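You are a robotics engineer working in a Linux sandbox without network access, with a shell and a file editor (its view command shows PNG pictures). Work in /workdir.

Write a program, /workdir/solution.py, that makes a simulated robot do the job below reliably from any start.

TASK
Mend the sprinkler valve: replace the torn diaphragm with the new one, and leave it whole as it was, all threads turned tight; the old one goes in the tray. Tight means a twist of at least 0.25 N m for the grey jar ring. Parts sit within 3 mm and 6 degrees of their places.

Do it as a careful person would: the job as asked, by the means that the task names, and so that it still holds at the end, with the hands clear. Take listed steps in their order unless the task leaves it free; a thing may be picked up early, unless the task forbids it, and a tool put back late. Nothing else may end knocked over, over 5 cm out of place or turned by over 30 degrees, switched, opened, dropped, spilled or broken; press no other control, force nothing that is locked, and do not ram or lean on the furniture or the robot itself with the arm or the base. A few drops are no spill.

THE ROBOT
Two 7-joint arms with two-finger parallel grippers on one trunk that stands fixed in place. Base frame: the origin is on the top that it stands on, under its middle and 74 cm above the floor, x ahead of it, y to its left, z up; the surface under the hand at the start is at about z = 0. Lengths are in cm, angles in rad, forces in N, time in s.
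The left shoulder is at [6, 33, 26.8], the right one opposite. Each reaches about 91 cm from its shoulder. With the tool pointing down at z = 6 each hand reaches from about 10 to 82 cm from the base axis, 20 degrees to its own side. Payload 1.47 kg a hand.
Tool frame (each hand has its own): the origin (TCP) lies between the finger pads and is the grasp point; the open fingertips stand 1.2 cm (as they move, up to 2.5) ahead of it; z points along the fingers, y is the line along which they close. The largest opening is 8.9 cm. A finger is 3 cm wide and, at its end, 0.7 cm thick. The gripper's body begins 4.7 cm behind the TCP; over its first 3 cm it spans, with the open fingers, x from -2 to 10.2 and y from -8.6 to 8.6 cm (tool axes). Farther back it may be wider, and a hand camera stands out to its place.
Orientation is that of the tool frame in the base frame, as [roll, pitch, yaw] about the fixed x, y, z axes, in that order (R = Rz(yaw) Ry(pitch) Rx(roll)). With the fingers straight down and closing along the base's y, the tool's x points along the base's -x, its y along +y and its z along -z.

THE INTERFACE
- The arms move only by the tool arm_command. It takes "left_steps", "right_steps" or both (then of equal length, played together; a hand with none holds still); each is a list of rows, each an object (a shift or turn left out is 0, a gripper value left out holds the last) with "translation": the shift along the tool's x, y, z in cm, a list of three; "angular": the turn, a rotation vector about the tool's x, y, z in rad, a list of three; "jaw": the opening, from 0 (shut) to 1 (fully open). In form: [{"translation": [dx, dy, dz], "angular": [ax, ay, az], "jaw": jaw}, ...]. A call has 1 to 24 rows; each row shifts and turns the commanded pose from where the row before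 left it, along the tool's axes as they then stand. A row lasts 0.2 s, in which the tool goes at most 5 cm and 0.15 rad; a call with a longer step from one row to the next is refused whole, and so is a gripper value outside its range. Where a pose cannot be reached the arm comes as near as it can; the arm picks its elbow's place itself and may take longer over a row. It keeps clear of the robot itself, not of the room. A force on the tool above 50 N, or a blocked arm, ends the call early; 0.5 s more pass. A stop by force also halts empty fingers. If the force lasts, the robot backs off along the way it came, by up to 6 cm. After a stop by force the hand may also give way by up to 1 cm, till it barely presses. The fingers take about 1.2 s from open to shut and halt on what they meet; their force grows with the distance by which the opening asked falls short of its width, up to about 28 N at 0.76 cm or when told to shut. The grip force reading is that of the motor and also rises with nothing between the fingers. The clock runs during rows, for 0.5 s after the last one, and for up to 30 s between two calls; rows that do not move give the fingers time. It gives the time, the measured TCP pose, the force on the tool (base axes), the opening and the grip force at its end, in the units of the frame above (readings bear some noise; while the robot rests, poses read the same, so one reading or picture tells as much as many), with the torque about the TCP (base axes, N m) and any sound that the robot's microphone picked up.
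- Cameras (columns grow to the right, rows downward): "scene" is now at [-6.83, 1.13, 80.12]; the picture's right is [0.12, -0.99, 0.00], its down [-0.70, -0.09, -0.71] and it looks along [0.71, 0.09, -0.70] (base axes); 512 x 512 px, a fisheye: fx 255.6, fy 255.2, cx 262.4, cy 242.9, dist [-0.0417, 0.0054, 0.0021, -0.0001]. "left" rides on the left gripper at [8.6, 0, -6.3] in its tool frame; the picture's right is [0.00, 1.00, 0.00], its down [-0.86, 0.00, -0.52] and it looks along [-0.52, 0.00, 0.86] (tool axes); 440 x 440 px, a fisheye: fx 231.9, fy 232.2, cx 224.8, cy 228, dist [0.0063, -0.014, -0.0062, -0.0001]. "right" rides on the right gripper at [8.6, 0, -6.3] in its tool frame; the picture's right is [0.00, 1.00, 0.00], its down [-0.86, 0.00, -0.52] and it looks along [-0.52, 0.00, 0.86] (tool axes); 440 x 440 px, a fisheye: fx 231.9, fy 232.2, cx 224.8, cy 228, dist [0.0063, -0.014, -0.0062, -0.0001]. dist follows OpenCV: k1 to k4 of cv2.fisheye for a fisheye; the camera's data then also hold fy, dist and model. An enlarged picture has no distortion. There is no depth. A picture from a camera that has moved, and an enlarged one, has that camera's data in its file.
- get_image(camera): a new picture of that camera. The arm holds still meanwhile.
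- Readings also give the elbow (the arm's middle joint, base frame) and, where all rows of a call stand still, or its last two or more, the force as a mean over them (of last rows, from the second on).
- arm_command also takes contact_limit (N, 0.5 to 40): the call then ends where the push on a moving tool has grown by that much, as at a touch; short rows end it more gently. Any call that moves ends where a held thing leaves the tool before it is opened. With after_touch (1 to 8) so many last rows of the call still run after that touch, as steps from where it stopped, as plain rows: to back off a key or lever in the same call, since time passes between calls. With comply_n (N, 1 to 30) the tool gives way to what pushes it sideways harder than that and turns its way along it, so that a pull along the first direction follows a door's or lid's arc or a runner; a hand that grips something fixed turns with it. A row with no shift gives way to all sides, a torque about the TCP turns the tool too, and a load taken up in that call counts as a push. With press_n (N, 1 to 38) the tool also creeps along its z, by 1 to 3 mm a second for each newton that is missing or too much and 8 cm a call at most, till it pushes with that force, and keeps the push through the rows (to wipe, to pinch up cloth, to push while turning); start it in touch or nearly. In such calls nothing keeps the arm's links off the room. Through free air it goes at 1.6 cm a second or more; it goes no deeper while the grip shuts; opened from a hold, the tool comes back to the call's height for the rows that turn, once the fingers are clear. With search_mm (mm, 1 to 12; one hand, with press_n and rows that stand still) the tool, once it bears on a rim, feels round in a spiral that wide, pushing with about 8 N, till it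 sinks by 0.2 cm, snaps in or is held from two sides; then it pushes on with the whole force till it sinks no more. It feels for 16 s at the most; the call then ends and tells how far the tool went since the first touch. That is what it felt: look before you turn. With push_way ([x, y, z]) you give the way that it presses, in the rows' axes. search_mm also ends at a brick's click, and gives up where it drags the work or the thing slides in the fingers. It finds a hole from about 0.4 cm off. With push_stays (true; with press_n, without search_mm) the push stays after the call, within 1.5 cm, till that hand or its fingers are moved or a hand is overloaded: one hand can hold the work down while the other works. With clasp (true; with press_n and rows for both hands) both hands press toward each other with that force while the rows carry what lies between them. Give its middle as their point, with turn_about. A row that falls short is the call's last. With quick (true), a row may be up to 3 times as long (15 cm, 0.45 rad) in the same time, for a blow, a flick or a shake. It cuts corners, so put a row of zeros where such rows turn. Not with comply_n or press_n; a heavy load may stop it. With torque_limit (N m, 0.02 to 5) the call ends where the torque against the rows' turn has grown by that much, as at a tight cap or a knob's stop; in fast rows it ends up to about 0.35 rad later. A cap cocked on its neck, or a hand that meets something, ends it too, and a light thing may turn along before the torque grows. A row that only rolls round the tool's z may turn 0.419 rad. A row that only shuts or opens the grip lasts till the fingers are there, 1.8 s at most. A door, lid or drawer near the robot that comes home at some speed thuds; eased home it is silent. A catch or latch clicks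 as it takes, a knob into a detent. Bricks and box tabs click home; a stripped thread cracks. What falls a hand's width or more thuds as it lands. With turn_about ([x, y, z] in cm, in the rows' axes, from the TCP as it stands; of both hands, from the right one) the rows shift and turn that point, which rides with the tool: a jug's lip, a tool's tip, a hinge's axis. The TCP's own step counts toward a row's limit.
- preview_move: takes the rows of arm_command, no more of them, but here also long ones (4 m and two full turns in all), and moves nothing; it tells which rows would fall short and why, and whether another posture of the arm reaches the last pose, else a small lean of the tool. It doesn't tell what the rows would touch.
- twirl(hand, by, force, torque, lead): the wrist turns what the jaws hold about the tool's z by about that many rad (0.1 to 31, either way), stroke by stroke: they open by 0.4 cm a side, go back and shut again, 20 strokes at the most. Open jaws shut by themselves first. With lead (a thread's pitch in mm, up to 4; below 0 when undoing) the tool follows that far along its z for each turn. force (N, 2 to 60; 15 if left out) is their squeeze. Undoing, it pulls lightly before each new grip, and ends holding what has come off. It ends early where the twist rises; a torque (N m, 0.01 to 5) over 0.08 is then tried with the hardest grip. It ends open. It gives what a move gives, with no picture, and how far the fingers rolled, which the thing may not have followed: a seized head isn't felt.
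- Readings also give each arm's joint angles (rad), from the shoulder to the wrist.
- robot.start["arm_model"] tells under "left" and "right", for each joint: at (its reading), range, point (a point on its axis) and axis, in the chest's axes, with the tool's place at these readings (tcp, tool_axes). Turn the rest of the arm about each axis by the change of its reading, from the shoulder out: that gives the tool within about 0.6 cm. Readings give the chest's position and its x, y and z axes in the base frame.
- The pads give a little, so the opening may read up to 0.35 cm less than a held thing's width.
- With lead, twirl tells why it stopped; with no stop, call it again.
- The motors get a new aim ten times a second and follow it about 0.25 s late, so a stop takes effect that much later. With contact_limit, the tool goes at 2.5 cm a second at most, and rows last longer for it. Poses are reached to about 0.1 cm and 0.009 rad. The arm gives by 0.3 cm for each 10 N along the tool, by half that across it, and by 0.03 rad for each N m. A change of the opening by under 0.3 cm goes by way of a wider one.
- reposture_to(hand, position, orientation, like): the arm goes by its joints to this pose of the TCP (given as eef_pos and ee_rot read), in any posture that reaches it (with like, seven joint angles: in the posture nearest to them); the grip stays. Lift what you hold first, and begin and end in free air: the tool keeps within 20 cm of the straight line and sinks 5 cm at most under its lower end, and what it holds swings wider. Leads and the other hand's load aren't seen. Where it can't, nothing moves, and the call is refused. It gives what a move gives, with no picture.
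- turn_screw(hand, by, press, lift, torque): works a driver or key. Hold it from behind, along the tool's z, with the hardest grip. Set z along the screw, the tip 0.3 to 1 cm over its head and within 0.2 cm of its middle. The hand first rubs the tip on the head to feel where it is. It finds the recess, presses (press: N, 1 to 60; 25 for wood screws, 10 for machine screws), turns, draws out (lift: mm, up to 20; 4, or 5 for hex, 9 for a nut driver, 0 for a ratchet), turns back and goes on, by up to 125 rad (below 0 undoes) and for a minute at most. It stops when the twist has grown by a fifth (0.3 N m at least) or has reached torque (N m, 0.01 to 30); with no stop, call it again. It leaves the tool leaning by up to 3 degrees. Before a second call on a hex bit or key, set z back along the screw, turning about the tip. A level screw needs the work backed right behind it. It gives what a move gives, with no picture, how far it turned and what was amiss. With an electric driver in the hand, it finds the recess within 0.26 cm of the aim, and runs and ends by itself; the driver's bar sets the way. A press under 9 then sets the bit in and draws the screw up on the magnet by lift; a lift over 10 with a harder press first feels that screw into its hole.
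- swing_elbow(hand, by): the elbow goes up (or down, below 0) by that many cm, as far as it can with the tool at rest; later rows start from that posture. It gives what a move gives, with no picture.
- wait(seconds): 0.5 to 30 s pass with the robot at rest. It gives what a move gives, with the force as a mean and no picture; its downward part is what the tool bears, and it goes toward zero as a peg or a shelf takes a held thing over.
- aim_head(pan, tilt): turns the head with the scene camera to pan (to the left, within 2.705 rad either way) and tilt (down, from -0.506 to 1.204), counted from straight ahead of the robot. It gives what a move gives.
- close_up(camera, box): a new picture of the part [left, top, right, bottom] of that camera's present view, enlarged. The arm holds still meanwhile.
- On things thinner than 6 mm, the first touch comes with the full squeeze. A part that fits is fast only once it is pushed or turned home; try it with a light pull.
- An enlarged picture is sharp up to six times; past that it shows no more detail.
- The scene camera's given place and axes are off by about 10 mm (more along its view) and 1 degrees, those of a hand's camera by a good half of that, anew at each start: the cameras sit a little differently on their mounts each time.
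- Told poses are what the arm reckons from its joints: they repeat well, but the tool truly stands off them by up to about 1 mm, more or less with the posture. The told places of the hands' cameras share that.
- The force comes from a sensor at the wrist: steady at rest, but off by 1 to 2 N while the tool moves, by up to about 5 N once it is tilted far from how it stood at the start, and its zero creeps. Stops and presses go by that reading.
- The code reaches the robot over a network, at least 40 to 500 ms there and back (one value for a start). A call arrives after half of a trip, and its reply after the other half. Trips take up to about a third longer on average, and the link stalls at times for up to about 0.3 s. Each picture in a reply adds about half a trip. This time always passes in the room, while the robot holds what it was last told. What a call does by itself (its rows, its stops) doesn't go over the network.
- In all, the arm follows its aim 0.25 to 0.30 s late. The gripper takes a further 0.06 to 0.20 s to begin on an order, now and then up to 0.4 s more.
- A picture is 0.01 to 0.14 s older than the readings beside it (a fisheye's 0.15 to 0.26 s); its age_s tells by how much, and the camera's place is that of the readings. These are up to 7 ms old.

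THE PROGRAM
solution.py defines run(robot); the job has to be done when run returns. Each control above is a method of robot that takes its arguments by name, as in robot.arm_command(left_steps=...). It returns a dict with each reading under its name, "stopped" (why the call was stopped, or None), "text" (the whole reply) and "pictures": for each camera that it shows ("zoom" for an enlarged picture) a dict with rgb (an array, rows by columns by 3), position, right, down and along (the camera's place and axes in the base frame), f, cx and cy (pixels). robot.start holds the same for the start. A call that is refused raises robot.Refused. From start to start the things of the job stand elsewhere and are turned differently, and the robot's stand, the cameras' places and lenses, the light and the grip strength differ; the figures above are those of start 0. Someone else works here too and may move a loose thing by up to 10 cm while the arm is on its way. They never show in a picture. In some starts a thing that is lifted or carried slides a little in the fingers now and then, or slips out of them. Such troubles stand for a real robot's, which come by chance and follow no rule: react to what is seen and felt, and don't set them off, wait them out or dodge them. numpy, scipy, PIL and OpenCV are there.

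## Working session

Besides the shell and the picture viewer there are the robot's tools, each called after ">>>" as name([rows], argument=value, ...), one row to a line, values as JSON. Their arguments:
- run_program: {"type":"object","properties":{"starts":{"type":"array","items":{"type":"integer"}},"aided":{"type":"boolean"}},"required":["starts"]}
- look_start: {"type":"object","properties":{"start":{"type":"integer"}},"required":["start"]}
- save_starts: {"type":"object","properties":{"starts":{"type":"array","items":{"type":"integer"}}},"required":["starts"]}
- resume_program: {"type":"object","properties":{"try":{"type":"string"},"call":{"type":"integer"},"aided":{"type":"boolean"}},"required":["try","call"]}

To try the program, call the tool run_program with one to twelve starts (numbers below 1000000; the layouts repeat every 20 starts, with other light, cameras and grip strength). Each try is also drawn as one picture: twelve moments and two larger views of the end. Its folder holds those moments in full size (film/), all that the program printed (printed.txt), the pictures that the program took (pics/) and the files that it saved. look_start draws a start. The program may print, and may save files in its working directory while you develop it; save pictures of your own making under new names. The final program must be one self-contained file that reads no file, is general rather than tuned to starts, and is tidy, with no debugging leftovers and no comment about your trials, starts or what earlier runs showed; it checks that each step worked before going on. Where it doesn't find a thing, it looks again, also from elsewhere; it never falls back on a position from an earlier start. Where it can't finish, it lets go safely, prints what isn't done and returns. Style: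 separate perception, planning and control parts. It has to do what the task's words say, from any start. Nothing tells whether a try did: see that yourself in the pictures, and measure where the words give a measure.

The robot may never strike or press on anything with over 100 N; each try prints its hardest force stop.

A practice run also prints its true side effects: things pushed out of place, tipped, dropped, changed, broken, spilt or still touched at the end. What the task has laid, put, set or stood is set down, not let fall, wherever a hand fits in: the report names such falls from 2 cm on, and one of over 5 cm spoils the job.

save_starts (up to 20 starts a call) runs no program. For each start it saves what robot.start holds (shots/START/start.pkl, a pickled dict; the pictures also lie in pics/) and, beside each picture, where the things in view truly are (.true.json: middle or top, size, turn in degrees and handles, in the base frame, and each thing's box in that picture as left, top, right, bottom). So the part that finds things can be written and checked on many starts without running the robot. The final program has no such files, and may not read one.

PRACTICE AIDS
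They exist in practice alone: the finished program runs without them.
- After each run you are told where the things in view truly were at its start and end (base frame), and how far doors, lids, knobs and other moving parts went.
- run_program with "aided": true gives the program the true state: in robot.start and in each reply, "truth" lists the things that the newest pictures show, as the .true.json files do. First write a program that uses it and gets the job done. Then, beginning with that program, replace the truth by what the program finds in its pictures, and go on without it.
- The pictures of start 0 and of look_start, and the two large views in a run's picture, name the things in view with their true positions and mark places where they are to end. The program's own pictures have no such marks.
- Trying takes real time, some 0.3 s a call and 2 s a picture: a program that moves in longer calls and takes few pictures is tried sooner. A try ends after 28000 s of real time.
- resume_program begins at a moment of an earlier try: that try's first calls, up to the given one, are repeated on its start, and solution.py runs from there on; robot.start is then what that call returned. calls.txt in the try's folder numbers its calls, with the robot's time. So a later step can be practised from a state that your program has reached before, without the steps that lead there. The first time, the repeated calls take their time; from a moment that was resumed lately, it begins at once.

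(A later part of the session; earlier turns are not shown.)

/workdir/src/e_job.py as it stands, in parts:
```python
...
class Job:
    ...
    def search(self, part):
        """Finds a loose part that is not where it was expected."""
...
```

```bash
    def steps(self):
        def remove(part):
            self.unscrew_ring() if part is RING else self.take_from_valve(part)
            self.put_in_tray() if part is TORN else self.park()

        yield 'find the valve', self.survey
        for part in (RING, BONNET, SPRING, TORN):
            yield f'take out the {part.name}', lambda part=part: remove(part)
        for part in (NEW, SPRING, BONNET, RING):
            yield f'put in the {part.name}', lambda part=part: self.install(part)
        yield 'tighten the ring', self.screw_ring

    def finish(self):
        self.rest(self.arm)


def run(robot):
    job = Job(robot)
    steps = list(job.steps())
    try:
        while steps:
            steps[0][1]()
            print('done:', steps.pop(0)[0])
    except Trouble as trouble:
        print(f'stopped: {trouble}; not done:', ', '.join(name for name, _ in steps))
        return
    job.finish()
E
cat > z_debug.py <<'E'


# ---- debugging (development only)
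import pickle, traceback
np.set_printoptions(suppress=True, precision=2, linewidth=200)
LOG = open('log.txt', 'w'); DATA = []; LAST = {}
def log(*a): print(*a, file=LOG, flush=True)
def tr(name):
    for t in LAST.get('truth') or []:
        if name.split()[-1] in t['name'] and (name.split()[0] in t['name']): return f"TRUE {t['centre'][:2]} foot {t['foot_top_z'][0]} tilt {t['tilt']}"
    return ''
class Spy:
    def __init__(s, r): s.r = r; s.start = r.start; s.Refused = r.Refused; s.n = 0
    def __getattr__(s, name):
        f = getattr(s.r, name)
        def g(**k):
            s.n += 1; r = f(**k)
            if 'truth' in r: LAST['truth'] = r['truth']
            if name == 'preview_move' and 'fall short' in r['text']: log(f'  #{s.n} preview', r['text'][:130].replace('\n', ' '))
            if name in ('arm_command', 'twirl'):
                side = k.get('hand') or ('left' if 'left_steps' in k else 'right')
                known = ('stopped in', 'time_s', 'left_', 'right_', 'chest', 'head', 'left joints', 'right joints', 'stops so far')
                extra = [l[:200] for l in r['text'].split('\n') if not l.startswith(known)]
                opts = {a: b for a, b in k.items() if 'steps' not in a}
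                if r['stopped'] or extra or 'press_n' in k:
                    log(f'  #{s.n} t{r["time_s"]} {side}', opts, r[side + '_eef_pos'], 'F', r[side + '_force'], 'gap', r[side + '_finger_gap'], (r['stopped'] or '').split('):')[-1][:(40 if 'as much as was asked' in (r['stopped'] or '') else 160)], *extra)
            return r
        return g
_look = Arm.look
def look(self, point, radius):
    v = _look(self, point, radius); LAST['view'] = v
    return v
Arm.look = look
_locate = locate
def locate(view, shape, guesses, reach, spread=LEVEL, screens=()):
    s = _locate(view, shape, guesses, reach, spread, screens); LAST['found'] = s; LAST['guess'] = guesses[0]
    return s
_sight = Job.sight
def sight(self, part, guess, reach, spread=LEVEL):
    p = _sight(self, part, guess, reach, spread); s = LAST['found']; v = LAST['view']
    DATA.append(dict(n=self.link.robot.n, part=part.name, rgb=v.rgb, f=v.f, c=v.centre, camera=v.camera, tool=v.tool, gap=self.arm.gap, pose=s.pose, guess=guess, spread=spread, held=self.arm.part is not None, valve=self.arm.valve, inside=[q.name for q in self.table.inside], truth=LAST.get('truth')))
    f = refine(v, part.shape, s.pose, FREE, self.screens(part)) if spread is LEVEL else None
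    log(f'  #{self.link.robot.n} sight {part.name}', 'OK' if p is not None else 'NO', round(s.support, 2), s.pose[:3, 3], 'd', (s.pose - guess)[:3, 3], 'lean', s.pose[:2, 2] * 57.3,
        *(['free', (f.pose - s.pose)[:3, 3], f.pose[:2, 2] * 57.3] if f else []), tr(part.name))
    return p
Job.sight = sight
def spy(cls, name, after=None):
    f = getattr(cls, name)
    def g(self, *a, **k):
        log(f'#{self.link.robot.n} t{self.link.readings["time_s"]} {name}', *[x.name if isinstance(x, Part) else x[:3, 3] for x in a if isinstance(x, (Part, np.ndarray))])
        try: r = f(self, *a, **k)
        except Trouble as e: log('  !!', name, type(e).__name__, e); raise
        if after: log('   ', *after(self))
        return r
    setattr(cls, name, g)
for n_ in ('pick_up', 'set_down', 'insert', 'search', 'take_from_valve', 'unscrew_ring', 'screw_ring'): spy(Job, n_)
spy(Job, 'calibrate', lambda j: (j.arm.side, j.arm.valve[:3, 3], (inverse(NOMINAL_MOUNT) @ j.arm.mount)[:3, 3], 'offset', np.mean(j.arm.offsets, 0)))
spy(Job, 'find_tray', lambda j: (j.table.tray[:2, 3],))
spy(Job, 'survey', lambda j: ('yaw', np.degrees(np.arctan2(j.table.board[1, 0], j.table.board[0, 0])).round(1), 'tray', None if j.table.tray is None else j.table.tray[:2, 3], 'new', [p[:2, 3] for p in j.table.loose.values()], cv2.imwrite('map.png', np.dstack([j.table.obstacles().heights * 9 + 60 * (j.table.obstacles().heights > 0), j.table.bare * 90, 0 * j.table.bare]).clip(0, 255).astype(np.uint8)[::-1, ::-1])))
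spy(Arm, 'line_up', lambda a: ('err', (a.pose @ a.grip - a.valve)[:2, 3], 'z', (a.pose @ a.grip)[2, 3].round(2)))
_run = run
def run(robot):
    try: _run(Spy(robot))
    except Exception: log(traceback.format_exc()); raise
    finally: pickle.dump(DATA, open('data.pkl', 'wb'))
E
cd /workdir; cat > dev/build.sh <<'E'
#!/bin/sh
cd /workdir; if [ "$1" = final ]; then cat src/[a-y]_*.py > solution.py; else cat src/[a-z]_*.py > solution.py; fi; python -m py_compile solution.py; wc -l solution.py
E
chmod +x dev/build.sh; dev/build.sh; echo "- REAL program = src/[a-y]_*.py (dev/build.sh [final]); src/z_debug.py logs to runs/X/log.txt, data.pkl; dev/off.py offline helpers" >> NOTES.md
```

```text
1355 solution.py
```

>>> run_program(starts=[0], aided=true)

```text
start 0: the program ran to its end; ended at 565 s after 388 calls; force stops 0; side effects: none; picture: runs/020_start0/film.png
truly, at the start (base frame, cm): new diaphragm middle [17.5, 2.5, 1.6], turned 87.0 degrees; green valve bonnet middle [27.5, 11.0, 11.1], turned -90.0 degrees; grey jar ring middle [27.5, 11.0, 8.7], turned -90.0 degrees; scrap tray top [33.0, -12.5, 0.4], turned -90.0 degrees; valve leaflet middle [53.7, 2.7, 13.3], turned -91.0 degrees; tray middle [33.0, -12.5, 1.2], turned -90.0 degrees; orange grommet middle [33.0, -25.0, 1.9], turned -90.0 degrees; saddle washer middle [27.5, -25.0, 1.7], turned -90.0 degrees; washer board middle [27.5, -25.0, 0.8], turned -90.0 degrees; saddle washer middle [22.0, -25.0, 1.7], turned -90.0 degrees; saddle bolt middle [33.5, -32.5, 1.5], turned -90.0 degrees
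truly, at the end (base frame, cm): new diaphragm middle [27.5, 11.0, 8.7], turned 95.0 degrees; green valve bonnet middle [27.5, 11.0, 11.1], turned -90.0 degrees; grey jar ring middle [27.5, 11.0, 8.7], turned 95.0 degrees; torn diaphragm middle [33.4, -12.1, 2.0], turned -38.0 degrees; scrap tray top [33.0, -12.5, 0.4], turned -90.0 degrees; saddle leaflet middle [55.9, -54.0, 13.3], turned -90.0 degrees; drilled pipe middle [37.6, -54.0, 2.5], turned -90.0 degrees; pipe rest middle [37.5, -54.0, 1.1], turned -90.0 degrees; saddle bolt middle [33.5, -38.0, 1.5], turned -90.0 degrees; saddle bolt middle [33.5, -32.5, 1.5], turned -90.0 degrees; saddle outlet middle [22.5, -73.0, 2.2], turned -90.0 degrees; lower saddle half middle [22.5, -34.5, 1.0], turned -90.0 degrees
done: find the valve
done: take out the jar ring
done: take out the bonnet
done: take out the spring
done: take out the torn diaphragm
done: put in the new diaphragm
done: put in the spring
done: put in the bonnet
done: put in the jar ring
done: tighten the ring
```

```bash
cd /workdir; cut -c1-230 runs/020_start0/log.txt
```

```text
#1 t1.4 survey
#12 t18.9 calibrate
    left [27.6  11.04  0.  ] [-0.66  0.18  1.05] offset [0.1  0.05 0.03]
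    yaw 90.2 tray [ 33.5 -12.5] new [array([17.66,  2.66])] True
#39 t52.9 unscrew_ring
  #48 t69.4 left {'contact_limit': 5} [27.53, 11.02, 10.36] F [-0.2, 1.0, 0.8] gap 5.84  the force on the tool changed by as muc
  #54 t79.2 left {'contact_limit': 5} [27.58, 11.07, 10.42] F [4.5, 0.8, -0.6] gap 5.76  the force on the tool changed by as muc
  #60 t89.9 left {'contact_limit': 5} [27.63, 11.11, 10.57] F [0.0, 0.0, 0.6] gap 5.84  the force on the tool changed by as muc
  #66 t100.2 left {'contact_limit': 5} [27.5, 11.0, 10.67] F [0.0, -0.2, 0.0] gap 5.84  the force on the tool changed by as muc
  #72 t111.0 left {'contact_limit': 5} [27.54, 11.03, 10.79] F [0.5, 0.1, 0.0] gap 5.76  the force on the tool changed by as muc
  #78 t120.8 left {'contact_limit': 5} [27.6, 11.05, 10.86] F [4.8, 1.4, -1.4] gap 5.84  the force on the tool changed by as muc
  #84 t131.6 left {'contact_limit': 5} [27.62, 11.1, 11.13] F [0.7, 0.2, 0.3] gap 5.84  the force on the tool changed by as muc
#91 t145.8 set_down [38.  7.  0.]
  #97 sight jar ring OK 0.53 [38.02  7.02  6.48] d [-0.01  0.    0.02] lean [-0.81 -0.42] TRUE [37.9, 7.0] foot 6.5 tilt 0
  #100 t161.9 left {'contact_limit': 2.5} [37.99, 6.98, 2.51] F [0.2, -0.4, 0.4] gap 5.76  the force on the tool changed by as muc
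  #104 sight jar ring OK 0.61 [38.08  7.03  0.  ] d [0.03 0.02 0.  ] lean [-0. -0.] free [ 0.03  0.02 -0.04] [-0.88 -0.43] TRUE [37.9, 7.0] foot 0.0 tilt 0
#104 t165.7 take_from_valve bonnet
  #112 sight bonnet OK 0.9 [27.61 11.01  8.35] d [ 0.01 -0.03 -0.  ] lean [ 0. -0.] free [-0.    0.01 -0.01] [-0.06 -0.02] TRUE [27.5, 11.0] foot 8.3 tilt 0
#113 t180.1 set_down [38.5 19.   0. ]
  #119 sight bonnet OK 0.85 [38.52 19.03  6.45] d [-0.    0.06 -0.01] lean [ 0.33 -0.03] TRUE [38.4, 19.0] foot 6.4 tilt 0
  #122 t192.9 left {'contact_limit': 2.5} [38.46, 18.88, 5.57] F [-0.2, -0.2, 0.6] gap 2.44  the force on the tool changed by as muc
  #126 sight bonnet OK 0.83 [38.53 18.97  0.  ] d [-0. -0.  0.] lean [-0.  0.] free [ 0.01 -0.02  0.07] [ 0.03 -0.14] TRUE [38.4, 18.9] foot 0.0 tilt 0
#126 t196.6 take_from_valve spring
  #134 sight spring NO 0.42 [27.6  11.03  8.5 ] d [ 0.   -0.01 -0.  ] lean [ 0. -0.] free [-0.04  0.07 -0.06] [-0.02 -0.78] TRUE [27.5, 11.0] foot 8.5 tilt 0
#135 t209.3 set_down [19.  9.  0.]
  #141 sight spring OK 0.7 [18.81  9.03  6.39] d [-0.22  0.07 -0.13] lean [ 0.49 -0.17] TRUE [18.9, 8.9] foot 6.5 tilt 0
  #144 t221.8 left {'contact_limit': 2.5} [19.03, 8.93, 3.06] F [0.3, -0.2, 0.4] gap 1.68  the force on the tool changed by as muc
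  #148 sight spring OK 0.48 [19.17  8.98  0.  ] d [ 0.18 -0.07  0.  ] lean [ 0. -0.] free [-0.01  0.04 -0.05] [-0.7  -1.26] TRUE [19.1, 8.9] foot 0.0 tilt 0
#148 t225.6 take_from_valve torn diaphragm
  #156 sight torn diaphragm NO 0.55 [27.56 11.09  7.1 ] d [-0.04  0.05  0.  ] lean [-0. -0.] free [ 0.06 -0.04  0.12] [ 0.84 -0.96] TRUE [27.5, 11.0] foot 7.1 tilt 0
#157 t238.0 find_tray
    [ 33.5 -12.1]
#162 t243.7 set_down [ 33.5 -12.1   0.4]
  #167 sight torn diaphragm OK 0.58 [ 33.45 -12.03   7.03] d [0.01 0.02 0.07] lean [ 0.51 -0.14] TRUE [33.4, -12.1] foot 7.0 tilt 0
  #170 t256.9 left {'contact_limit': 2.5} [33.36, -12.13, 4.74] F [0.1, -0.5, 0.6] gap 1.2  the force on the tool changed by as muc
  #174 sight torn diaphragm OK 0.8 [ 33.45 -12.09   0.4 ] d [-0.02  0.02  0.  ] lean [ 0. -0.] free [0.01 0.   0.02] [ 0.14 -0.08] TRUE [33.4, -12.1] foot 0.4 tilt 0
#174 t260.6 pick_up new diaphragm
  #181 sight new diaphragm OK 0.78 [17.61  2.55  0.  ] d [-0.05 -0.11  0.  ] lean [0. 0.] free [ 0.01 -0.01  0.02] [-0.04  0.08] TRUE [17.5, 2.5] foot 0.0 tilt 0
  #185 sight new diaphragm OK 0.61 [17.61  2.59  0.  ] d [0.   0.04 0.  ] lean [ 0. -0.] free [ 0.03 -0.04  0.05] [ 0.01 -0.12] TRUE [17.5, 2.5] foot 0.0 tilt 0
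  #188 sight new diaphragm NO 0.53 [17.46  2.57  0.  ] d [-0.14 -0.01  0.  ] lean [ 0. -0.] free [ 0.11 -0.05  0.15] [-0.04 -1.42] TRUE [17.5, 2.4] foot 0.0 tilt 1
#188 t276.6 insert
  #193 sight new diaphragm OK 0.68 [27.43 10.93 10.95] d [-0.01 -0.1   0.12] lean [ 0.25 -1.45] TRUE [27.3, 10.9] foot 10.8 tilt 1
  #197 sight new diaphragm OK 0.73 [27.49 11.03  8.65] d [-0.01 -0.01  0.  ] lean [-0.35 -0.35] TRUE [27.4, 11.0] foot 8.5 tilt 1
#198 t287.6 line_up [27.6  11.04  7.1 ]
    err [-0.   -0.02] z 8.64
  #202 t294.4 left {'contact_limit': 2.5} [27.39, 11.07, 11.42] F [-0.3, -0.2, 0.4] gap 1.2  the force on the tool changed by as muc
  #206 sight new diaphragm OK 0.83 [27.58 11.    7.19] d [-0.02 -0.04  0.09] lean [-0.05  0.09] TRUE [27.4, 11.0] foot 7.1 tilt 0
#206 t298.1 pick_up spring
  #212 sight spring OK 0.57 [19.21  8.96  0.  ] d [ 0.04 -0.02  0.  ] lean [ 0. -0.] free [ 0.05 -0.01  0.15] [ 1.89 -1.11] TRUE [19.1, 8.9] foot 0.0 tilt 0
  #216 sight spring OK 0.55 [19.17  8.98 -0.  ] d [-0.04  0.02 -0.  ] lean [ 0. -0.] free [-0.14  0.08 -0.11] [ 0.77 -0.59] TRUE [19.1, 8.9] foot 0.0 tilt 0
  #219 sight spring OK 0.55 [19.14  8.96 -0.  ] d [-0.03 -0.02 -0.  ] lean [ 0. -0.] free [-0.12  0.06 -0.11] [ 0.69 -0.37] TRUE [19.1, 8.9] foot 0.0 tilt 0
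#219 t313.3 insert
  #224 sight spring OK 0.55 [27.49 11.17 12.1 ] d [-0.1   0.08 -0.03] lean [ 0.89 -0.51] TRUE [27.5, 11.0] foot 12.1 tilt 0
  #228 sight spring OK 0.66 [27.46 11.17 10.71] d [-0.15  0.13 -0.17] lean [ 0.33 -0.32] TRUE [27.6, 10.9] foot 10.9 tilt 1
#229 t323.7 line_up [27.6  11.04  8.5 ]
    err [ 0.03 -0.01] z 10.86
  #233 t329.4 left {'contact_limit': 2.5} [27.82, 10.81, 13.38] F [-0.1, -0.2, 0.4] gap 1.68  the force on the tool changed by as muc
  #234 t332.1 left {'press_n': 6, 'comply_n': 1} [27.89, 10.71, 13.25] F [0.4, -0.7, 5.2] gap 1.68 
  #238 sight spring OK 0.51 [27.47 11.11 10.41] d [ 0.01 -0.03 -0.05] lean [0.39 0.54] TRUE [27.6, 10.9] foot 10.6 tilt 5
#239 t336.5 line_up [27.6  11.04  8.5 ]
    err [-0.04 -0.01] z 10.51
  #247 t346.6 left {'contact_limit': 2.5} [27.69, 10.78, 13.19] F [-0.1, -0.2, 0.2] gap 1.68  the force on the tool changed by as muc
  #248 t349.2 left {'press_n': 6, 'comply_n': 1} [27.63, 10.84, 12.53] F [-0.7, 0.5, 5.6] gap 1.68 
  #252 sight spring OK 0.44 [27.84 10.84 10.84] d [ 0.26 -0.28  0.27] lean [4.16 0.26] TRUE [27.8, 10.8] foot 10.6 tilt 17
#253 t353.6 line_up [27.6  11.04  8.5 ]
    err [ 0.04 -0.05] z 10.59
  #264 t366.6 left {'contact_limit': 2.5} [27.3, 10.94, 13.26] F [-0.3, -0.3, 0.3] gap 1.64  the force on the tool changed by as muc
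  #265 t372.0 left {'press_n': 6, 'search_mm': 3} [27.37, 11.0, 11.43] F [-0.4, -0.2, 1.2] gap 1.68  it sank and bears again, or is held from two sides; the commanded pose is now the measured one the left tool went since the first
  #269 sight spring OK 0.53 [27.57 11.19  8.48] d [-0.04  0.15 -0.02] lean [ 1.71 -1.72] TRUE [27.6, 11.0] foot 8.5 tilt 0
#269 t375.6 pick_up bonnet
  #275 sight bonnet OK 0.84 [38.53 18.95  0.  ] d [-0.   -0.02  0.  ] lean [0. 0.] free [-0.01 -0.02  0.04] [ 0.19 -0.01] TRUE [38.4, 18.9] foot 0.0 tilt 0
  #279 sight bonnet OK 0.63 [38.5  18.97  0.  ] d [-0.03  0.02  0.  ] lean [-0.  0.] free [ 0.03 -0.05  0.08] [-0.01  0.05] TRUE [38.4, 18.9] foot 0.0 tilt 0
  #282 sight bonnet OK 0.63 [38.51 18.98  0.  ] d [0.02 0.01 0.  ] lean [-0.  0.] free [ 0.03 -0.05  0.09] [ 0.1  -0.09] TRUE [38.4, 18.9] foot 0.0 tilt 0
#282 t392.2 insert
  #287 sight bonnet OK 0.9 [27.67 11.01 12.42] d [0.09 0.   0.02] lean [-0.26 -0.28] TRUE [27.5, 11.0] foot 12.4 tilt 0
  #291 sight bonnet OK 0.88 [27.65 11.01  9.49] d [-0.01 -0.01  0.04] lean [-0.34 -0.27] TRUE [27.5, 10.9] foot 9.4 tilt 0
#292 t403.9 line_up [27.6  11.04  8.35]
    err [ 0.06 -0.03] z 9.41
  #303 t417.7 left {'contact_limit': 2.5} [27.57, 10.93, 13.84] F [-0.1, -0.5, 0.5] gap 2.44  the force on the tool changed by as muc
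  #307 sight bonnet OK 0.82 [27.66 11.04  8.36] d [ 0.05 -0.    0.01] lean [-0.05  0.02] TRUE [27.5, 11.0] foot 8.3 tilt 0
#307 t421.2 pick_up jar ring
  #313 sight jar ring OK 0.74 [38.07  7.01  0.  ] d [-0.   -0.01  0.  ] lean [-0. -0.] free [ 0.02  0.02 -0.03] [-0.58 -0.44] TRUE [37.9, 7.0] foot 0.0 tilt 0
  #317 sight jar ring OK 0.55 [38.03  6.99 -0.  ] d [-0.04 -0.02 -0.  ] lean [-0. -0.] free [0.02 0.02 0.02] [-0.51 -0.53] TRUE [37.9, 7.0] foot 0.0 tilt 0
  #320 sight jar ring OK 0.55 [38.03  7.    0.  ] d [-0.    0.01  0.  ] lean [-0.  0.] free [0.02 0.02 0.03] [-0.57 -0.64] TRUE [37.9, 7.0] foot 0.0 tilt 0
#320 t439.0 insert
  #325 sight jar ring OK 0.63 [27.53 11.14 15.74] d [-0.07  0.1  -0.04] lean [ 0.96 -0.74] TRUE [27.5, 11.1] foot 15.8 tilt 0
  #329 sight jar ring OK 0.59 [27.64 11.03 10.04] d [ 0.07 -0.05  0.07] lean [-0.63  0.44] TRUE [27.5, 11.0] foot 9.9 tilt 1
#330 t453.2 line_up [27.6  11.04  8.45]
    err [-0.06 -0.01] z 10.02
  #341 t466.6 left {'contact_limit': 2.5} [27.43, 11.0, 11.6] F [-0.2, -0.3, -0.3] gap 5.76  the force on the tool changed by as muc
  #342 t469.3 left {'press_n': 6, 'comply_n': 1} [27.46, 11.05, 10.89] F [-0.8, 0.1, 6.8] gap 5.76 
  #346 sight jar ring OK 0.68 [27.64 11.01  8.53] d [ 0.04 -0.03  0.08] lean [-0.15 -0.75] TRUE [27.5, 11.0] foot 8.5 tilt 0
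#346 t473.2 screw_ring
  #378 t538.0 left {'torque_limit': 0.12} [27.5, 10.99, 10.03] F [1.5, -0.5, 0.6] gap 5.84  the torque grew by the amount asked; the commanded pose is now the measured one
  #382 t554.9 left {'hand': 'left', 'by': 4, 'force': 30, 'torque': 0.45, 'lead': 2.5} [27.51, 11.0, 10.15] F [0.0, -0.5, 0.2] gap 7.2 the twist at the wrist rose to the torque asked for fingers rolled: 0.175 strokes: 2 stopped: t
  #386 sight jar ring OK 0.64 [27.68 11.06  7.78] d [0.08 0.02 0.08] lean [-0.92 -0.36] TRUE [27.5, 11.0] foot 7.7 tilt 0
```

>>> run_program(starts=[1,2,4,5,8,11], aided=true)

```text
start 1: the program ran to its end; ended at 625 s after 353 calls; force stops 0; side effects: none; picture: runs/021_start1/film.png
truly, at the start (base frame, cm): new diaphragm middle [12.1, -5.1, 1.6], turned -21.0 degrees; green valve bonnet middle [32.5, 11.0, 11.1], turned -90.0 degrees; grey jar ring middle [32.5, 11.0, 8.7], turned -90.0 degrees; scrap tray top [34.1, -15.8, 0.4], turned 171.0 degrees; valve leaflet middle [51.7, 12.8, 13.3], turned -93.0 degrees; tray middle [34.1, -15.8, 1.2], turned 171.0 degrees; orange grommet middle [38.0, -25.0, 1.9], turned -90.0 degrees; saddle washer middle [32.5, -25.0, 1.7], turned -90.0 degrees; washer board middle [32.5, -25.0, 0.8], turned -90.0 degrees; saddle washer middle [27.0, -25.0, 1.7], turned -90.0 degrees; saddle bolt middle [38.5, -32.5, 1.5], turned -90.0 degrees; lower saddle half middle [27.5, -34.5, 1.0], turned -90.0 degrees
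truly, at the end (base frame, cm): new diaphragm middle [32.6, 10.9, 8.7], turned 22.0 degrees; green valve bonnet middle [32.5, 11.0, 11.1], turned -90.0 degrees; grey jar ring middle [32.5, 11.0, 8.7], turned -78.0 degrees; torn diaphragm middle [34.1, -15.7, 2.0], turned -155.0 degrees; scrap tray top [34.1, -15.8, 0.4], turned 171.0 degrees; drilled pipe middle [42.6, -54.0, 2.5], turned -90.0 degrees; saddle leaflet middle [60.9, -54.0, 13.3], turned -90.0 degrees; pipe rest middle [42.5, -54.0, 1.1], turned -90.0 degrees; saddle bolt middle [38.5, -38.0, 1.5], turned -90.0 degrees; saddle bolt middle [38.5, -32.5, 1.5], turned -90.0 degrees; saddle outlet middle [27.5, -73.0, 2.2], turned -90.0 degrees; lower saddle half middle [27.5, -34.5, 1.0], turned -90.0 degrees
done: find the valve
done: take out the jar ring
done: take out the bonnet
done: take out the spring
done: take out the torn diaphragm
done: put in the new diaphragm
done: put in the spring
done: put in the bonnet
done: put in the jar ring
done: tighten the ring

start 2: the program ran to its end; ended at 391 s after 246 calls; force stops 0; side effects: none; picture: runs/021_start2/film.png
truly, at the start (base frame, cm): new diaphragm middle [8.5, 6.4, 1.6], turned 159.0 degrees; green valve bonnet middle [27.5, 16.0, 11.1], turned -90.0 degrees; grey jar ring middle [27.5, 16.0, 8.7], turned -90.0 degrees; scrap tray top [17.5, -6.9, 0.4], turned 148.0 degrees; valve leaflet middle [46.4, 21.7, 13.3], turned -80.0 degrees; orange grommet middle [33.0, -20.0, 1.9], turned -90.0 degrees; saddle washer middle [27.5, -20.0, 1.7], turned -90.0 degrees; washer board middle [27.5, -20.0, 0.8], turned -90.0 degrees; tray middle [17.5, -6.9, 1.2], turned 148.0 degrees; saddle bolt middle [33.5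, -27.5, 1.5], turned -90.0 degrees; saddle washer middle [22.0, -20.0, 1.7], turned -90.0 degrees
truly, at the end (base frame, cm): new diaphragm middle [8.5, 6.4, 1.6], turned 159.0 degrees; valve spring middle [34.7, 12.6, 1.1], turned 145.0 degrees; green valve bonnet middle [17.0, 7.6, 2.9], turned -119.0 degrees; grey jar ring middle [32.3, -5.0, 1.0], turned 120.0 degrees; torn diaphragm middle [17.3, -6.5, 2.0], turned -170.0 degrees; scrap tray top [17.5, -6.9, 0.4], turned 148.0 degrees; tray middle [17.5, -6.9, 1.2], turned 148.0 degrees; saddle leaflet middle [55.9, -49.0, 13.3], turned -90.0 degrees; drilled pipe middle [37.6, -49.0, 2.5], turned -90.0 degrees; pipe rest middle [37.5, -49.0, 1.1], turned -90.0 degrees; valve leaflet middle [46.4, 21.7, 13.3], turned -80.0 degrees; saddle washer middle [27.5, -20.0, 1.7], turned -90.0 degrees; washer board middle [27.5, -20.0, 0.8], turned -90.0 degrees; orange grommet middle [33.0, -20.0, 1.9], turned -90.0 degrees; saddle bolt middle [33.5, -33.0, 1.5], turned -90.0 degrees; saddle outlet middle [22.5, -68.0, 2.2], turned -90.0 degrees
done: find the valve
done: take out the jar ring
done: take out the bonnet
done: take out the spring
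done: take out the torn diaphragm
stopped: the new diaphragm could not be picked up; not done: put in the new diaphragm, put in the spring, put in the bonnet, put in the jar ring, tighten the ring

start 4: the program ran to its end; ended at 207 s after 136 calls; force stops 0; side effects: none; picture: runs/021_start4/film.png
truly, at the start (base frame, cm): new diaphragm middle [34.6, 6.6, 1.6], turned 142.0 degrees; green valve bonnet middle [27.5, 11.0, 11.1], turned -90.0 degrees; grey jar ring middle [27.5, 11.0, 8.7], turned -90.0 degrees; scrap tray top [13.6, -7.9, 0.4], turned 86.0 degrees; orange grommet middle [33.0, -25.0, 1.9], turned -90.0 degrees; valve leaflet middle [52.4, 19.3, 13.3], turned -81.0 degrees; saddle washer middle [27.5, -25.0, 1.7], turned -90.0 degrees; washer board middle [27.5, -25.0, 0.8], turned -90.0 degrees; saddle washer middle [22.0, -25.0, 1.7], turned -90.0 degrees; tray middle [13.6, -7.9, 1.2], turned 86.0 degrees; saddle bolt middle [33.5, -32.5, 1.5], turned -90.0 degrees
truly, at the end (base frame, cm): new diaphragm middle [34.6, 6.6, 1.6], turned 142.0 degrees; valve spring middle [36.8, 18.6, 1.1], turned 148.0 degrees; green valve bonnet middle [16.0, 7.1, 2.9], turned -113.0 degrees; grey jar ring middle [38.6, -5.8, 1.0], turned -42.0 degrees; torn diaphragm middle [27.5, 11.0, 8.7], turned -90.0 degrees; scrap tray top [13.6, -7.9, 0.4], turned 86.0 degrees; valve leaflet middle [52.4, 19.3, 13.3], turned -81.0 degrees; saddle leaflet middle [55.9, -54.0, 13.3], turned -90.0 degrees; drilled pipe middle [37.6, -54.0, 2.5], turned -90.0 degrees; tray middle [13.6, -7.9, 1.2], turned 86.0 degrees; pipe rest middle [37.5, -54.0, 1.1], turned -90.0 degrees; saddle bolt middle [33.5, -38.0, 1.5], turned -90.0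 degrees; saddle bolt middle [33.5, -32.5, 1.5], turned -90.0 degrees; saddle outlet middle [22.5, -73.0, 2.2], turned -90.0 degrees; lower saddle half middle [22.5, -34.5, 1.0], turned -90.0 degrees; orange grommet middle [33.0, -25.0, 1.9], turned -90.0 degrees
done: find the valve
done: take out the jar ring
done: take out the bonnet
stopped: the spring slipped out of the fingers; not done: take out the spring, take out the torn diaphragm, put in the new diaphragm, put in the spring, put in the bonnet, put in the jar ring, tighten the ring

start 5: the program ran to its end; ended at 577 s after 392 calls; force stops 0; side effects: none; picture: runs/021_start5/film.png
truly, at the start (base frame, cm): new diaphragm middle [39.7, 10.6, 1.6], turned 137.0 degrees; green valve bonnet middle [32.5, 21.0, 11.1], turned -90.0 degrees; grey jar ring middle [32.5, 21.0, 8.7], turned -90.0 degrees; scrap tray top [19.6, -2.8, 0.4], turned 130.0 degrees; valve leaflet middle [55.8, 17.5, 13.3], turned -96.0 degrees; orange grommet middle [38.0, -15.0, 1.9], turned -90.0 degrees; saddle washer middle [32.5, -15.0, 1.7], turned -90.0 degrees; washer board middle [32.5, -15.0, 0.8], turned -90.0 degrees; saddle bolt middle [38.5, -22.5, 1.5], turned -90.0 degrees; saddle washer middle [27.0, -15.0, 1.7], turned -90.0 degrees; tray middle [19.6, -2.8, 1.2], turned 130.0 degrees
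truly, at the end (base frame, cm): new diaphragm middle [32.6, 21.0, 8.7], turned 174.0 degrees; green valve bonnet middle [32.5, 21.0, 11.1], turned -91.0 degrees; grey jar ring middle [32.5, 21.0, 8.7], turned 94.0 degrees; torn diaphragm middle [19.7, -2.6, 2.0], turned 163.0 degrees; scrap tray top [19.6, -2.8, 0.4], turned 130.0 degrees; drilled pipe middle [42.6, -44.0, 2.5], turned -90.0 degrees; saddle leaflet middle [60.9, -44.0, 13.3], turned -90.0 degrees; pipe rest middle [42.5, -44.0, 1.1], turned -90.0 degrees; saddle outlet middle [27.5, -63.0, 2.2], turned -90.0 degrees; saddle bolt middle [38.5, -28.0, 1.5], turned -90.0 degrees
done: find the valve
done: take out the jar ring
done: take out the bonnet
done: take out the spring
done: take out the torn diaphragm
done: put in the new diaphragm
done: put in the spring
done: put in the bonnet
done: put in the jar ring
done: tighten the ring

start 8: the program ran to its end; ended at 227 s after 158 calls; force stops 0; side effects: zv worn is still touched; picture: runs/021_start8/film.png
truly, at the start (base frame, cm): new diaphragm middle [14.8, 2.9, 1.6], turned -62.0 degrees; green valve bonnet middle [22.5, 16.0, 11.1], turned -90.0 degrees; grey jar ring middle [22.5, 16.0, 8.7], turned -90.0 degrees; scrap tray top [12.8, -9.2, 0.4], turned 160.0 degrees; valve leaflet middle [41.6, 25.3, 13.3], turned -76.0 degrees; orange grommet middle [28.0, -20.0, 1.9], turned -90.0 degrees; saddle washer middle [22.5, -20.0, 1.7], turned -90.0 degrees
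truly, at the end (base frame, cm): new diaphragm middle [14.8, 2.9, 1.6], turned -62.0 degrees; valve spring middle [20.1, -2.1, 1.1], turned -141.0 degrees; green valve bonnet middle [31.2, 7.1, 2.9], turned 156.0 degrees; grey jar ring middle [27.6, -4.7, 1.0], turned -67.0 degrees; torn diaphragm middle [13.0, -8.9, 21.0], turned -153.0 degrees; scrap tray top [12.8, -9.2, 0.4], turned 160.0 degrees; tray middle [12.8, -9.2, 1.2], turned 160.0 degrees; saddle washer middle [17.0, -20.0, 1.7], turned -90.0 degrees; saddle washer middle [22.5, -20.0, 1.7], turned -90.0 degrees; washer board middle [22.5, -20.0, 0.8], turned -90.0 degrees; orange grommet middle [28.0, -20.0, 1.9], turned -90.0 degrees; saddle leaflet middle [50.9, -49.0, 13.3], turned -90.0 degrees; lower saddle half middle [17.5, -29.5, 1.0], turned -90.0 degrees; saddle bolt middle [28.5, -27.5, 1.5], turned -90.0 degrees; drilled pipe middle [32.6, -49.0, 2.5], turned -90.0 degrees; saddle bolt middle [28.5, -33.0, 1.5], turned -90.0 degrees
done: find the valve
done: take out the jar ring
done: take out the bonnet
done: take out the spring
stopped: the left arm fell short; not done: take out the torn diaphragm, put in the new diaphragm, put in the spring, put in the bonnet, put in the jar ring, tighten the ring

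start 11: the program ran to its end; ended at 335 s after 256 calls; force stops 0; side effects: none; picture: runs/021_start11/film.png
truly, at the start (base frame, cm): new diaphragm middle [10.0, 1.4, 1.6], turned 136.0 degrees; green valve bonnet middle [22.5, 6.0, 11.1], turned -90.0 degrees; grey jar ring middle [22.5, 6.0, 8.7], turned -90.0 degrees; scrap tray top [17.6, -17.8, 0.4], turned 20.0 degrees; valve leaflet middle [49.9, -2.3, 13.3], turned -90.0 degrees; orange grommet middle [28.0, -30.0, 1.9], turned -90.0 degrees; tray middle [17.6, -17.8, 1.2], turned 20.0 degrees; saddle washer middle [22.5, -30.0, 1.7], turned -90.0 degrees; washer board middle [22.5, -30.0, 0.8], turned -90.0 degrees
truly, at the end (base frame, cm): new diaphragm middle [22.5, 5.9, 8.7], turned 158.0 degrees; green valve bonnet middle [33.5, 12.5, 2.9], turned -83.0 degrees; grey jar ring middle [33.2, 0.9, 1.0], turned -55.0 degrees; torn diaphragm middle [17.6, -17.9, 2.0], turned -94.0 degrees; scrap tray top [17.6, -17.8, 0.4], turned 20.0 degrees; valve leaflet middle [49.9, -2.3, 13.3], turned -90.0 degrees; saddle leaflet middle [50.9, -59.0, 13.3], turned -90.0 degrees; tray middle [17.6, -17.8, 1.2], turned 20.0 degrees; drilled pipe middle [32.6, -59.0, 2.5], turned -90.0 degrees; pipe rest middle [32.5, -59.0, 1.1], turned -90.0 degrees; saddle bolt middle [28.5, -43.0, 1.5], turned -90.0 degrees; saddle bolt middle [28.5, -37.5, 1.5], turned -90.0 degrees; orange grommet middle [28.0, -30.0, 1.9], turned -90.0 degrees; saddle washer middle [22.5, -30.0, 1.7], turned -90.0 degrees; washer board middle [22.5, -30.0, 0.8], turned -90.0 degrees
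done: find the valve
done: take out the jar ring
done: take out the bonnet
done: take out the spring
done: take out the torn diaphragm
done: put in the new diaphragm
done: put in the spring
stopped: the fingers did not get hold of the bonnet; not done: put in the bonnet, put in the jar ring, tighten the ring
```

```bash
cd /workdir; for d in runs/021_*; do echo $d; grep -a '!!\|Error\|left the\|slip' $d/log.txt | cut -c1-260 | head -5; done
```

```text
runs/021_start1
runs/021_start11
  !! pick_up Trouble the fingers did not get hold of the bonnet
runs/021_start2
  !! pick_up Trouble the new diaphragm could not be picked up
runs/021_start4
  #136 t206.5 left {'contact_limit': 5} [36.91, 18.56, 5.48] F [-0.2, -0.1, -0.1] gap 1.24  the held thing left the tool; the commanded pose is now the measured one
  !! set_down Dropped the spring slipped out of the fingers
runs/021_start5
runs/021_start8
  !! set_down Trouble the left arm fell short
```

```bash
cd /workdir; for s in 4 11; do echo == $s; tail -7 runs/021_start$s/log.txt | cut -c1-230; done; echo == 8;  tail -12 runs/021_start8/log.txt | cut -c1-230; echo == 2; grep -A60 'pick_up new' runs/021_start2/log.txt | cut -c1-170 | head -40; echo; for s in 1 2 4 5 8 11; do echo "== $s"; grep -a 'sight' runs/021_start$s/log.txt | awk '{print}' | python -c "
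import sys,re
for l in sys.stdin:
    m=re.search(r' d \[(.*?)\]',l); d=[float(x) for x in m.group(1).split()]
    if max(map(abs,d))>0.3 or ' NO ' in l: print(re.sub(r' +',' ',re.sub(r'free.*?\].*?\]','',l.rstrip()))[:170])
"; done
```

```text
== 4
  #119 sight bonnet OK 0.81 [15.99  7.    0.  ] d [0.05 0.05 0.  ] lean [-0.  0.] free [ 0.02 -0.02  0.07] [-0.07 -0.23] TRUE [16.0, 7.1] foot 0.0 tilt 0
#119 t182.0 take_from_valve spring
  #127 sight spring OK 0.44 [27.44 10.85  8.5 ] d [-0.02 -0.04 -0.  ] lean [ 0. -0.] free [0.04 0.05 0.02] [-0.64 -1.82] TRUE [27.5, 11.0] foot 8.5 tilt 0
#128 t194.4 set_down [37.  18.5  0. ]
  #134 sight spring OK 0.72 [37.24 18.54  6.37] d [ 0.26  0.09 -0.25] lean [-0.88  0.24] TRUE [37.0, 18.6] foot 6.6 tilt 1
  #136 t206.5 left {'contact_limit': 5} [36.91, 18.56, 5.48] F [-0.2, -0.1, -0.1] gap 1.24  the held thing left the tool; the commanded pose is now the measured one
  !! set_down Dropped the spring slipped out of the fingers
== 11
  #239 t314.1 left {'contact_limit': 2.5} [22.42, 5.98, 13.13] F [0.2, -0.3, 0.2] gap 1.71  the force on the tool changed by as muc
  #240 t316.7 left {'press_n': 6, 'comply_n': 1} [22.47, 5.93, 11.49] F [-1.0, 2.5, 6.7] gap 1.71 
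  #244 sight spring OK 0.67 [22.54  6.07  8.34] d [-0.05  0.05 -0.16] lean [ 0.38 -1.21] TRUE [22.6, 5.9] foot 8.5 tilt 0
#244 t320.4 pick_up bonnet
  #250 sight bonnet OK 0.83 [33.57 12.52  0.  ] d [0.02 0.01 0.  ] lean [-0.  0.] free [ 0.02 -0.04  0.08] [0.03 0.11] TRUE [33.5, 12.5] foot 0.0 tilt 0
  #254 sight bonnet OK 0.68 [33.59 12.53  0.  ] d [0.03 0.01 0.  ] lean [-0.  0.] free [ 0.03 -0.05  0.08] [-0.09  0.12] TRUE [33.5, 12.5] foot 0.0 tilt 0
  !! pick_up Trouble the fingers did not get hold of the bonnet
== 8
#128 t190.3 set_down [30. 13.  0.]
#128 t190.3 set_down [20. -2.  0.]
  #134 sight spring OK 0.61 [19.94 -1.93  6.49] d [0.   0.07 0.04] lean [ 0.28 -0.66] TRUE [20.0, -2.0] foot 6.6 tilt 0
  #137 t202.9 left {'contact_limit': 2.5} [20.03, -2.12, 2.91] F [-0.3, 0.1, -0.3] gap 1.68  the force on the tool changed by as muc
  #141 sight spring OK 0.58 [19.96 -2.2   0.  ] d [-0.03 -0.16  0.  ] lean [-0. -0.] free [-0.03 -0.17  0.29] [-0.49 -2.35] TRUE [20.1, -2.1] foot 0.0 tilt 0
#141 t206.6 take_from_valve torn diaphragm
  #149 sight torn diaphragm OK 0.7 [22.43 16.03  7.1 ] d [0.01 0.11 0.  ] lean [-0. -0.] free [ 0.04 -0.07  0.07] [0.48 0.01] TRUE [22.6, 16.0] foot 7.1 tilt 0
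#150 t218.6 find_tray
    [12.9 -9. ]
#155 t224.3 set_down [12.9 -9.   0.4]
  #158 t227.0 left {} [12.92, -8.97, 23.69] F [-0.5, 0.3, -0.2] gap 1.2  left hand out of reach, approached as far as the arm can: row 1 (row 1: the arm would meet the other arm; short by 1.9 cm and 0.0 rad)
  !! set_down Trouble the left arm fell short
== 2
#174 t302.6 pick_up new diaphragm
  #180 sight new diaphragm NO 0.26 [9.86 7.38 0.  ] d [1.56 0.79 0.  ] lean [-0. -0.] free [-0.02 -0.03  0.06] [-0.52 -0.55] TRUE [8.5, 6.4] foot 0.0 tilt 0
#180 t309.2 search new diaphragm
  #186 sight new diaphragm OK 0.81 [ 8.61  6.31 -0.  ] d [ 0.38 -0.27 -0.  ] lean [-0. -0.] free [ 0.01  0.   -0.  ] [-0.25 -0.12] TRUE [8.5, 6.4] foot 0.0 tilt 0
  #192 sight new diaphragm NO 0.28 [ 9.17  7.88 -0.  ] d [0.56 1.57 0.  ] lean [-0. -0.] free [-0.05 -0.05  0.1 ] [ 0.22 -1.83] TRUE [8.5, 6.4] foot 0.0 tilt 0
#192 t323.9 search new diaphragm
  #198 sight new diaphragm OK 0.83 [ 8.62  6.32 -0.  ] d [ 0.36 -0.3  -0.  ] lean [-0. -0.] free [0.01 0.   0.  ] [-0.22 -0.09] TRUE [8.5, 6.4] foot 0.0 tilt 0
  #204 sight new diaphragm NO 0.3 [ 9.37  7.74 -0.  ] d [ 0.75  1.43 -0.  ] lean [-0. -0.] free [ 0.03  0.16 -0.15] [-0.78 -0.75] TRUE [8.5, 6.4] foot 0.0 tilt 0
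#204 t338.5 search new diaphragm
  #210 sight new diaphragm OK 0.81 [ 8.63  6.32 -0.  ] d [ 0.37 -0.3  -0.  ] lean [-0. -0.] free [ 0.    0.01 -0.01] [-0.23 -0.1 ] TRUE [8.5, 6.4] foot 0.0 tilt 0
  #216 sight new diaphragm NO 0.29 [ 9.21  7.73 -0.  ] d [0.58 1.41 0.  ] lean [-0. -0.] free [-0.11 -0.14  0.26] [ 1.02 -0.95] TRUE [8.5, 6.4] foot 0.0 tilt 0
#216 t353.2 search new diaphragm
  #222 sight new diaphragm OK 0.82 [8.62 6.29 0.  ] d [ 0.36 -0.3   0.  ] lean [-0. -0.] free [ 0.03 -0.01  0.05] [-0.26 -0.03] TRUE [8.5, 6.4] foot 0.0 tilt 0
  #228 sight new diaphragm NO 0.32 [9.15 7.87 0.  ] d [0.52 1.58 0.  ] lean [-0. -0.] free [-0.05 -0.09  0.17] [ 0.04 -0.92] TRUE [8.5, 6.4] foot 0.0 tilt 0
#228 t368.0 search new diaphragm
  #234 sight new diaphragm OK 0.84 [ 8.63  6.32 -0.  ] d [ 0.39 -0.28 -0.  ] lean [-0. -0.] free [0.01 0.   0.01] [-0.26 -0.11] TRUE [8.5, 6.4] foot 0.0 tilt 0
  #240 sight new diaphragm NO 0.32 [ 9.09  7.75 -0.  ] d [ 0.47  1.44 -0.  ] lean [-0. -0.] free [ 0.   -0.01  0.  ] [0.06 0.23] TRUE [8.5, 6.4] foot 0.0 tilt 0
#240 t382.7 search new diaphragm
  #246 sight new diaphragm OK 0.8 [ 8.61  6.31 -0.  ] d [ 0.36 -0.28 -0.  ] lean [-0. -0.] free [ 0.02 -0.    0.03] [-0.22 -0.11] TRUE [8.5, 6.4] foot 0.0 tilt 0
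  !! pick_up Trouble the new diaphragm could not be picked up

== 1
 #180 sight new diaphragm NO 0.47 [11.95 -4.99 0. ] d [-0.04 0.02 0. ] lean [ 0. -0.] TRUE [12.0, -5.1] foot 0.0 tilt 1
== 2
 #156 sight torn diaphragm NO 0.54 [27.62 16.03 7.1 ] d [-0.02 0.09 0. ] lean [-0. -0.] TRUE [27.5, 16.1] foot 7.1 tilt 0
 #180 sight new diaphragm NO 0.26 [9.86 7.38 0. ] d [1.56 0.79 0. ] lean [-0. -0.] TRUE [8.5, 6.4] foot 0.0 tilt 0
 #186 sight new diaphragm OK 0.81 [ 8.61 6.31 -0. ] d [ 0.38 -0.27 -0. ] lean [-0. -0.] TRUE [8.5, 6.4] foot 0.0 tilt 0
 #192 sight new diaphragm NO 0.28 [ 9.17 7.88 -0. ] d [0.56 1.57 0. ] lean [-0. -0.] TRUE [8.5, 6.4] foot 0.0 tilt 0
 #198 sight new diaphragm OK 0.83 [ 8.62 6.32 -0. ] d [ 0.36 -0.3 -0. ] lean [-0. -0.] TRUE [8.5, 6.4] foot 0.0 tilt 0
 #204 sight new diaphragm NO 0.3 [ 9.37 7.74 -0. ] d [ 0.75 1.43 -0. ] lean [-0. -0.] TRUE [8.5, 6.4] foot 0.0 tilt 0
 #210 sight new diaphragm OK 0.81 [ 8.63 6.32 -0. ] d [ 0.37 -0.3 -0. ] lean [-0. -0.] TRUE [8.5, 6.4] foot 0.0 tilt 0
 #216 sight new diaphragm NO 0.29 [ 9.21 7.73 -0. ] d [0.58 1.41 0. ] lean [-0. -0.] TRUE [8.5, 6.4] foot 0.0 tilt 0
 #222 sight new diaphragm OK 0.82 [8.62 6.29 0. ] d [ 0.36 -0.3 0. ] lean [-0. -0.] TRUE [8.5, 6.4] foot 0.0 tilt 0
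 #228 sight new diaphragm NO 0.32 [9.15 7.87 0. ] d [0.52 1.58 0. ] lean [-0. -0.] TRUE [8.5, 6.4] foot 0.0 tilt 0
 #234 sight new diaphragm OK 0.84 [ 8.63 6.32 -0. ] d [ 0.39 -0.28 -0. ] lean [-0. -0.] TRUE [8.5, 6.4] foot 0.0 tilt 0
 #240 sight new diaphragm NO 0.32 [ 9.09 7.75 -0. ] d [ 0.47 1.44 -0. ] lean [-0. -0.] TRUE [8.5, 6.4] foot 0.0 tilt 0
 #246 sight new diaphragm OK 0.8 [ 8.61 6.31 -0. ] d [ 0.36 -0.28 -0. ] lean [-0. -0.] TRUE [8.5, 6.4] foot 0.0 tilt 0
== 4
== 5
 #171 sight torn diaphragm NO 0.52 [19.36 -2.78 6.82] d [-0.21 -0.17 -0.28] lean [1.2 1.21] TRUE [19.6, -2.7] foot 6.6 tilt 0
 #184 sight torn diaphragm OK 0.64 [19.45 -2.43 6.24] d [-0.07 0.05 -0.65] lean [4.11 1.63] TRUE [19.5, -2.6] foot 6.4 tilt 1
 #198 sight new diaphragm OK 0.75 [39.57 10.76 0. ] d [0.43 0. 0. ] lean [ 0. -0.] TRUE [39.7, 10.6] foot 0.0 tilt 0
 #205 sight new diaphragm NO 0.46 [39.52 10.77 0. ] d [-0. -0.01 0. ] lean [ 0. -0.] TRUE [39.7, 10.6] foot 0.0 tilt 0
== 8
== 11
 #149 sight torn diaphragm NO 0.54 [22.58 6.06 7.1 ] d [-0.01 0.05 0. ] lean [0. 0.] TRUE [22.5, 6.0] foot 7.1 tilt 0
 #173 sight new diaphragm OK 0.86 [10.09 1.39 0. ] d [-0.48 -0.17 0. ] lean [-0. 0.] TRUE [10.0, 1.4] foot 0.0 tilt 0
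 #180 sight new diaphragm NO 0.51 [10.07 1.42 0. ] d [-0.03 0.03 0. ] lean [-0. 0.] TRUE [10.0, 1.4] foot 0.0 tilt 0
```

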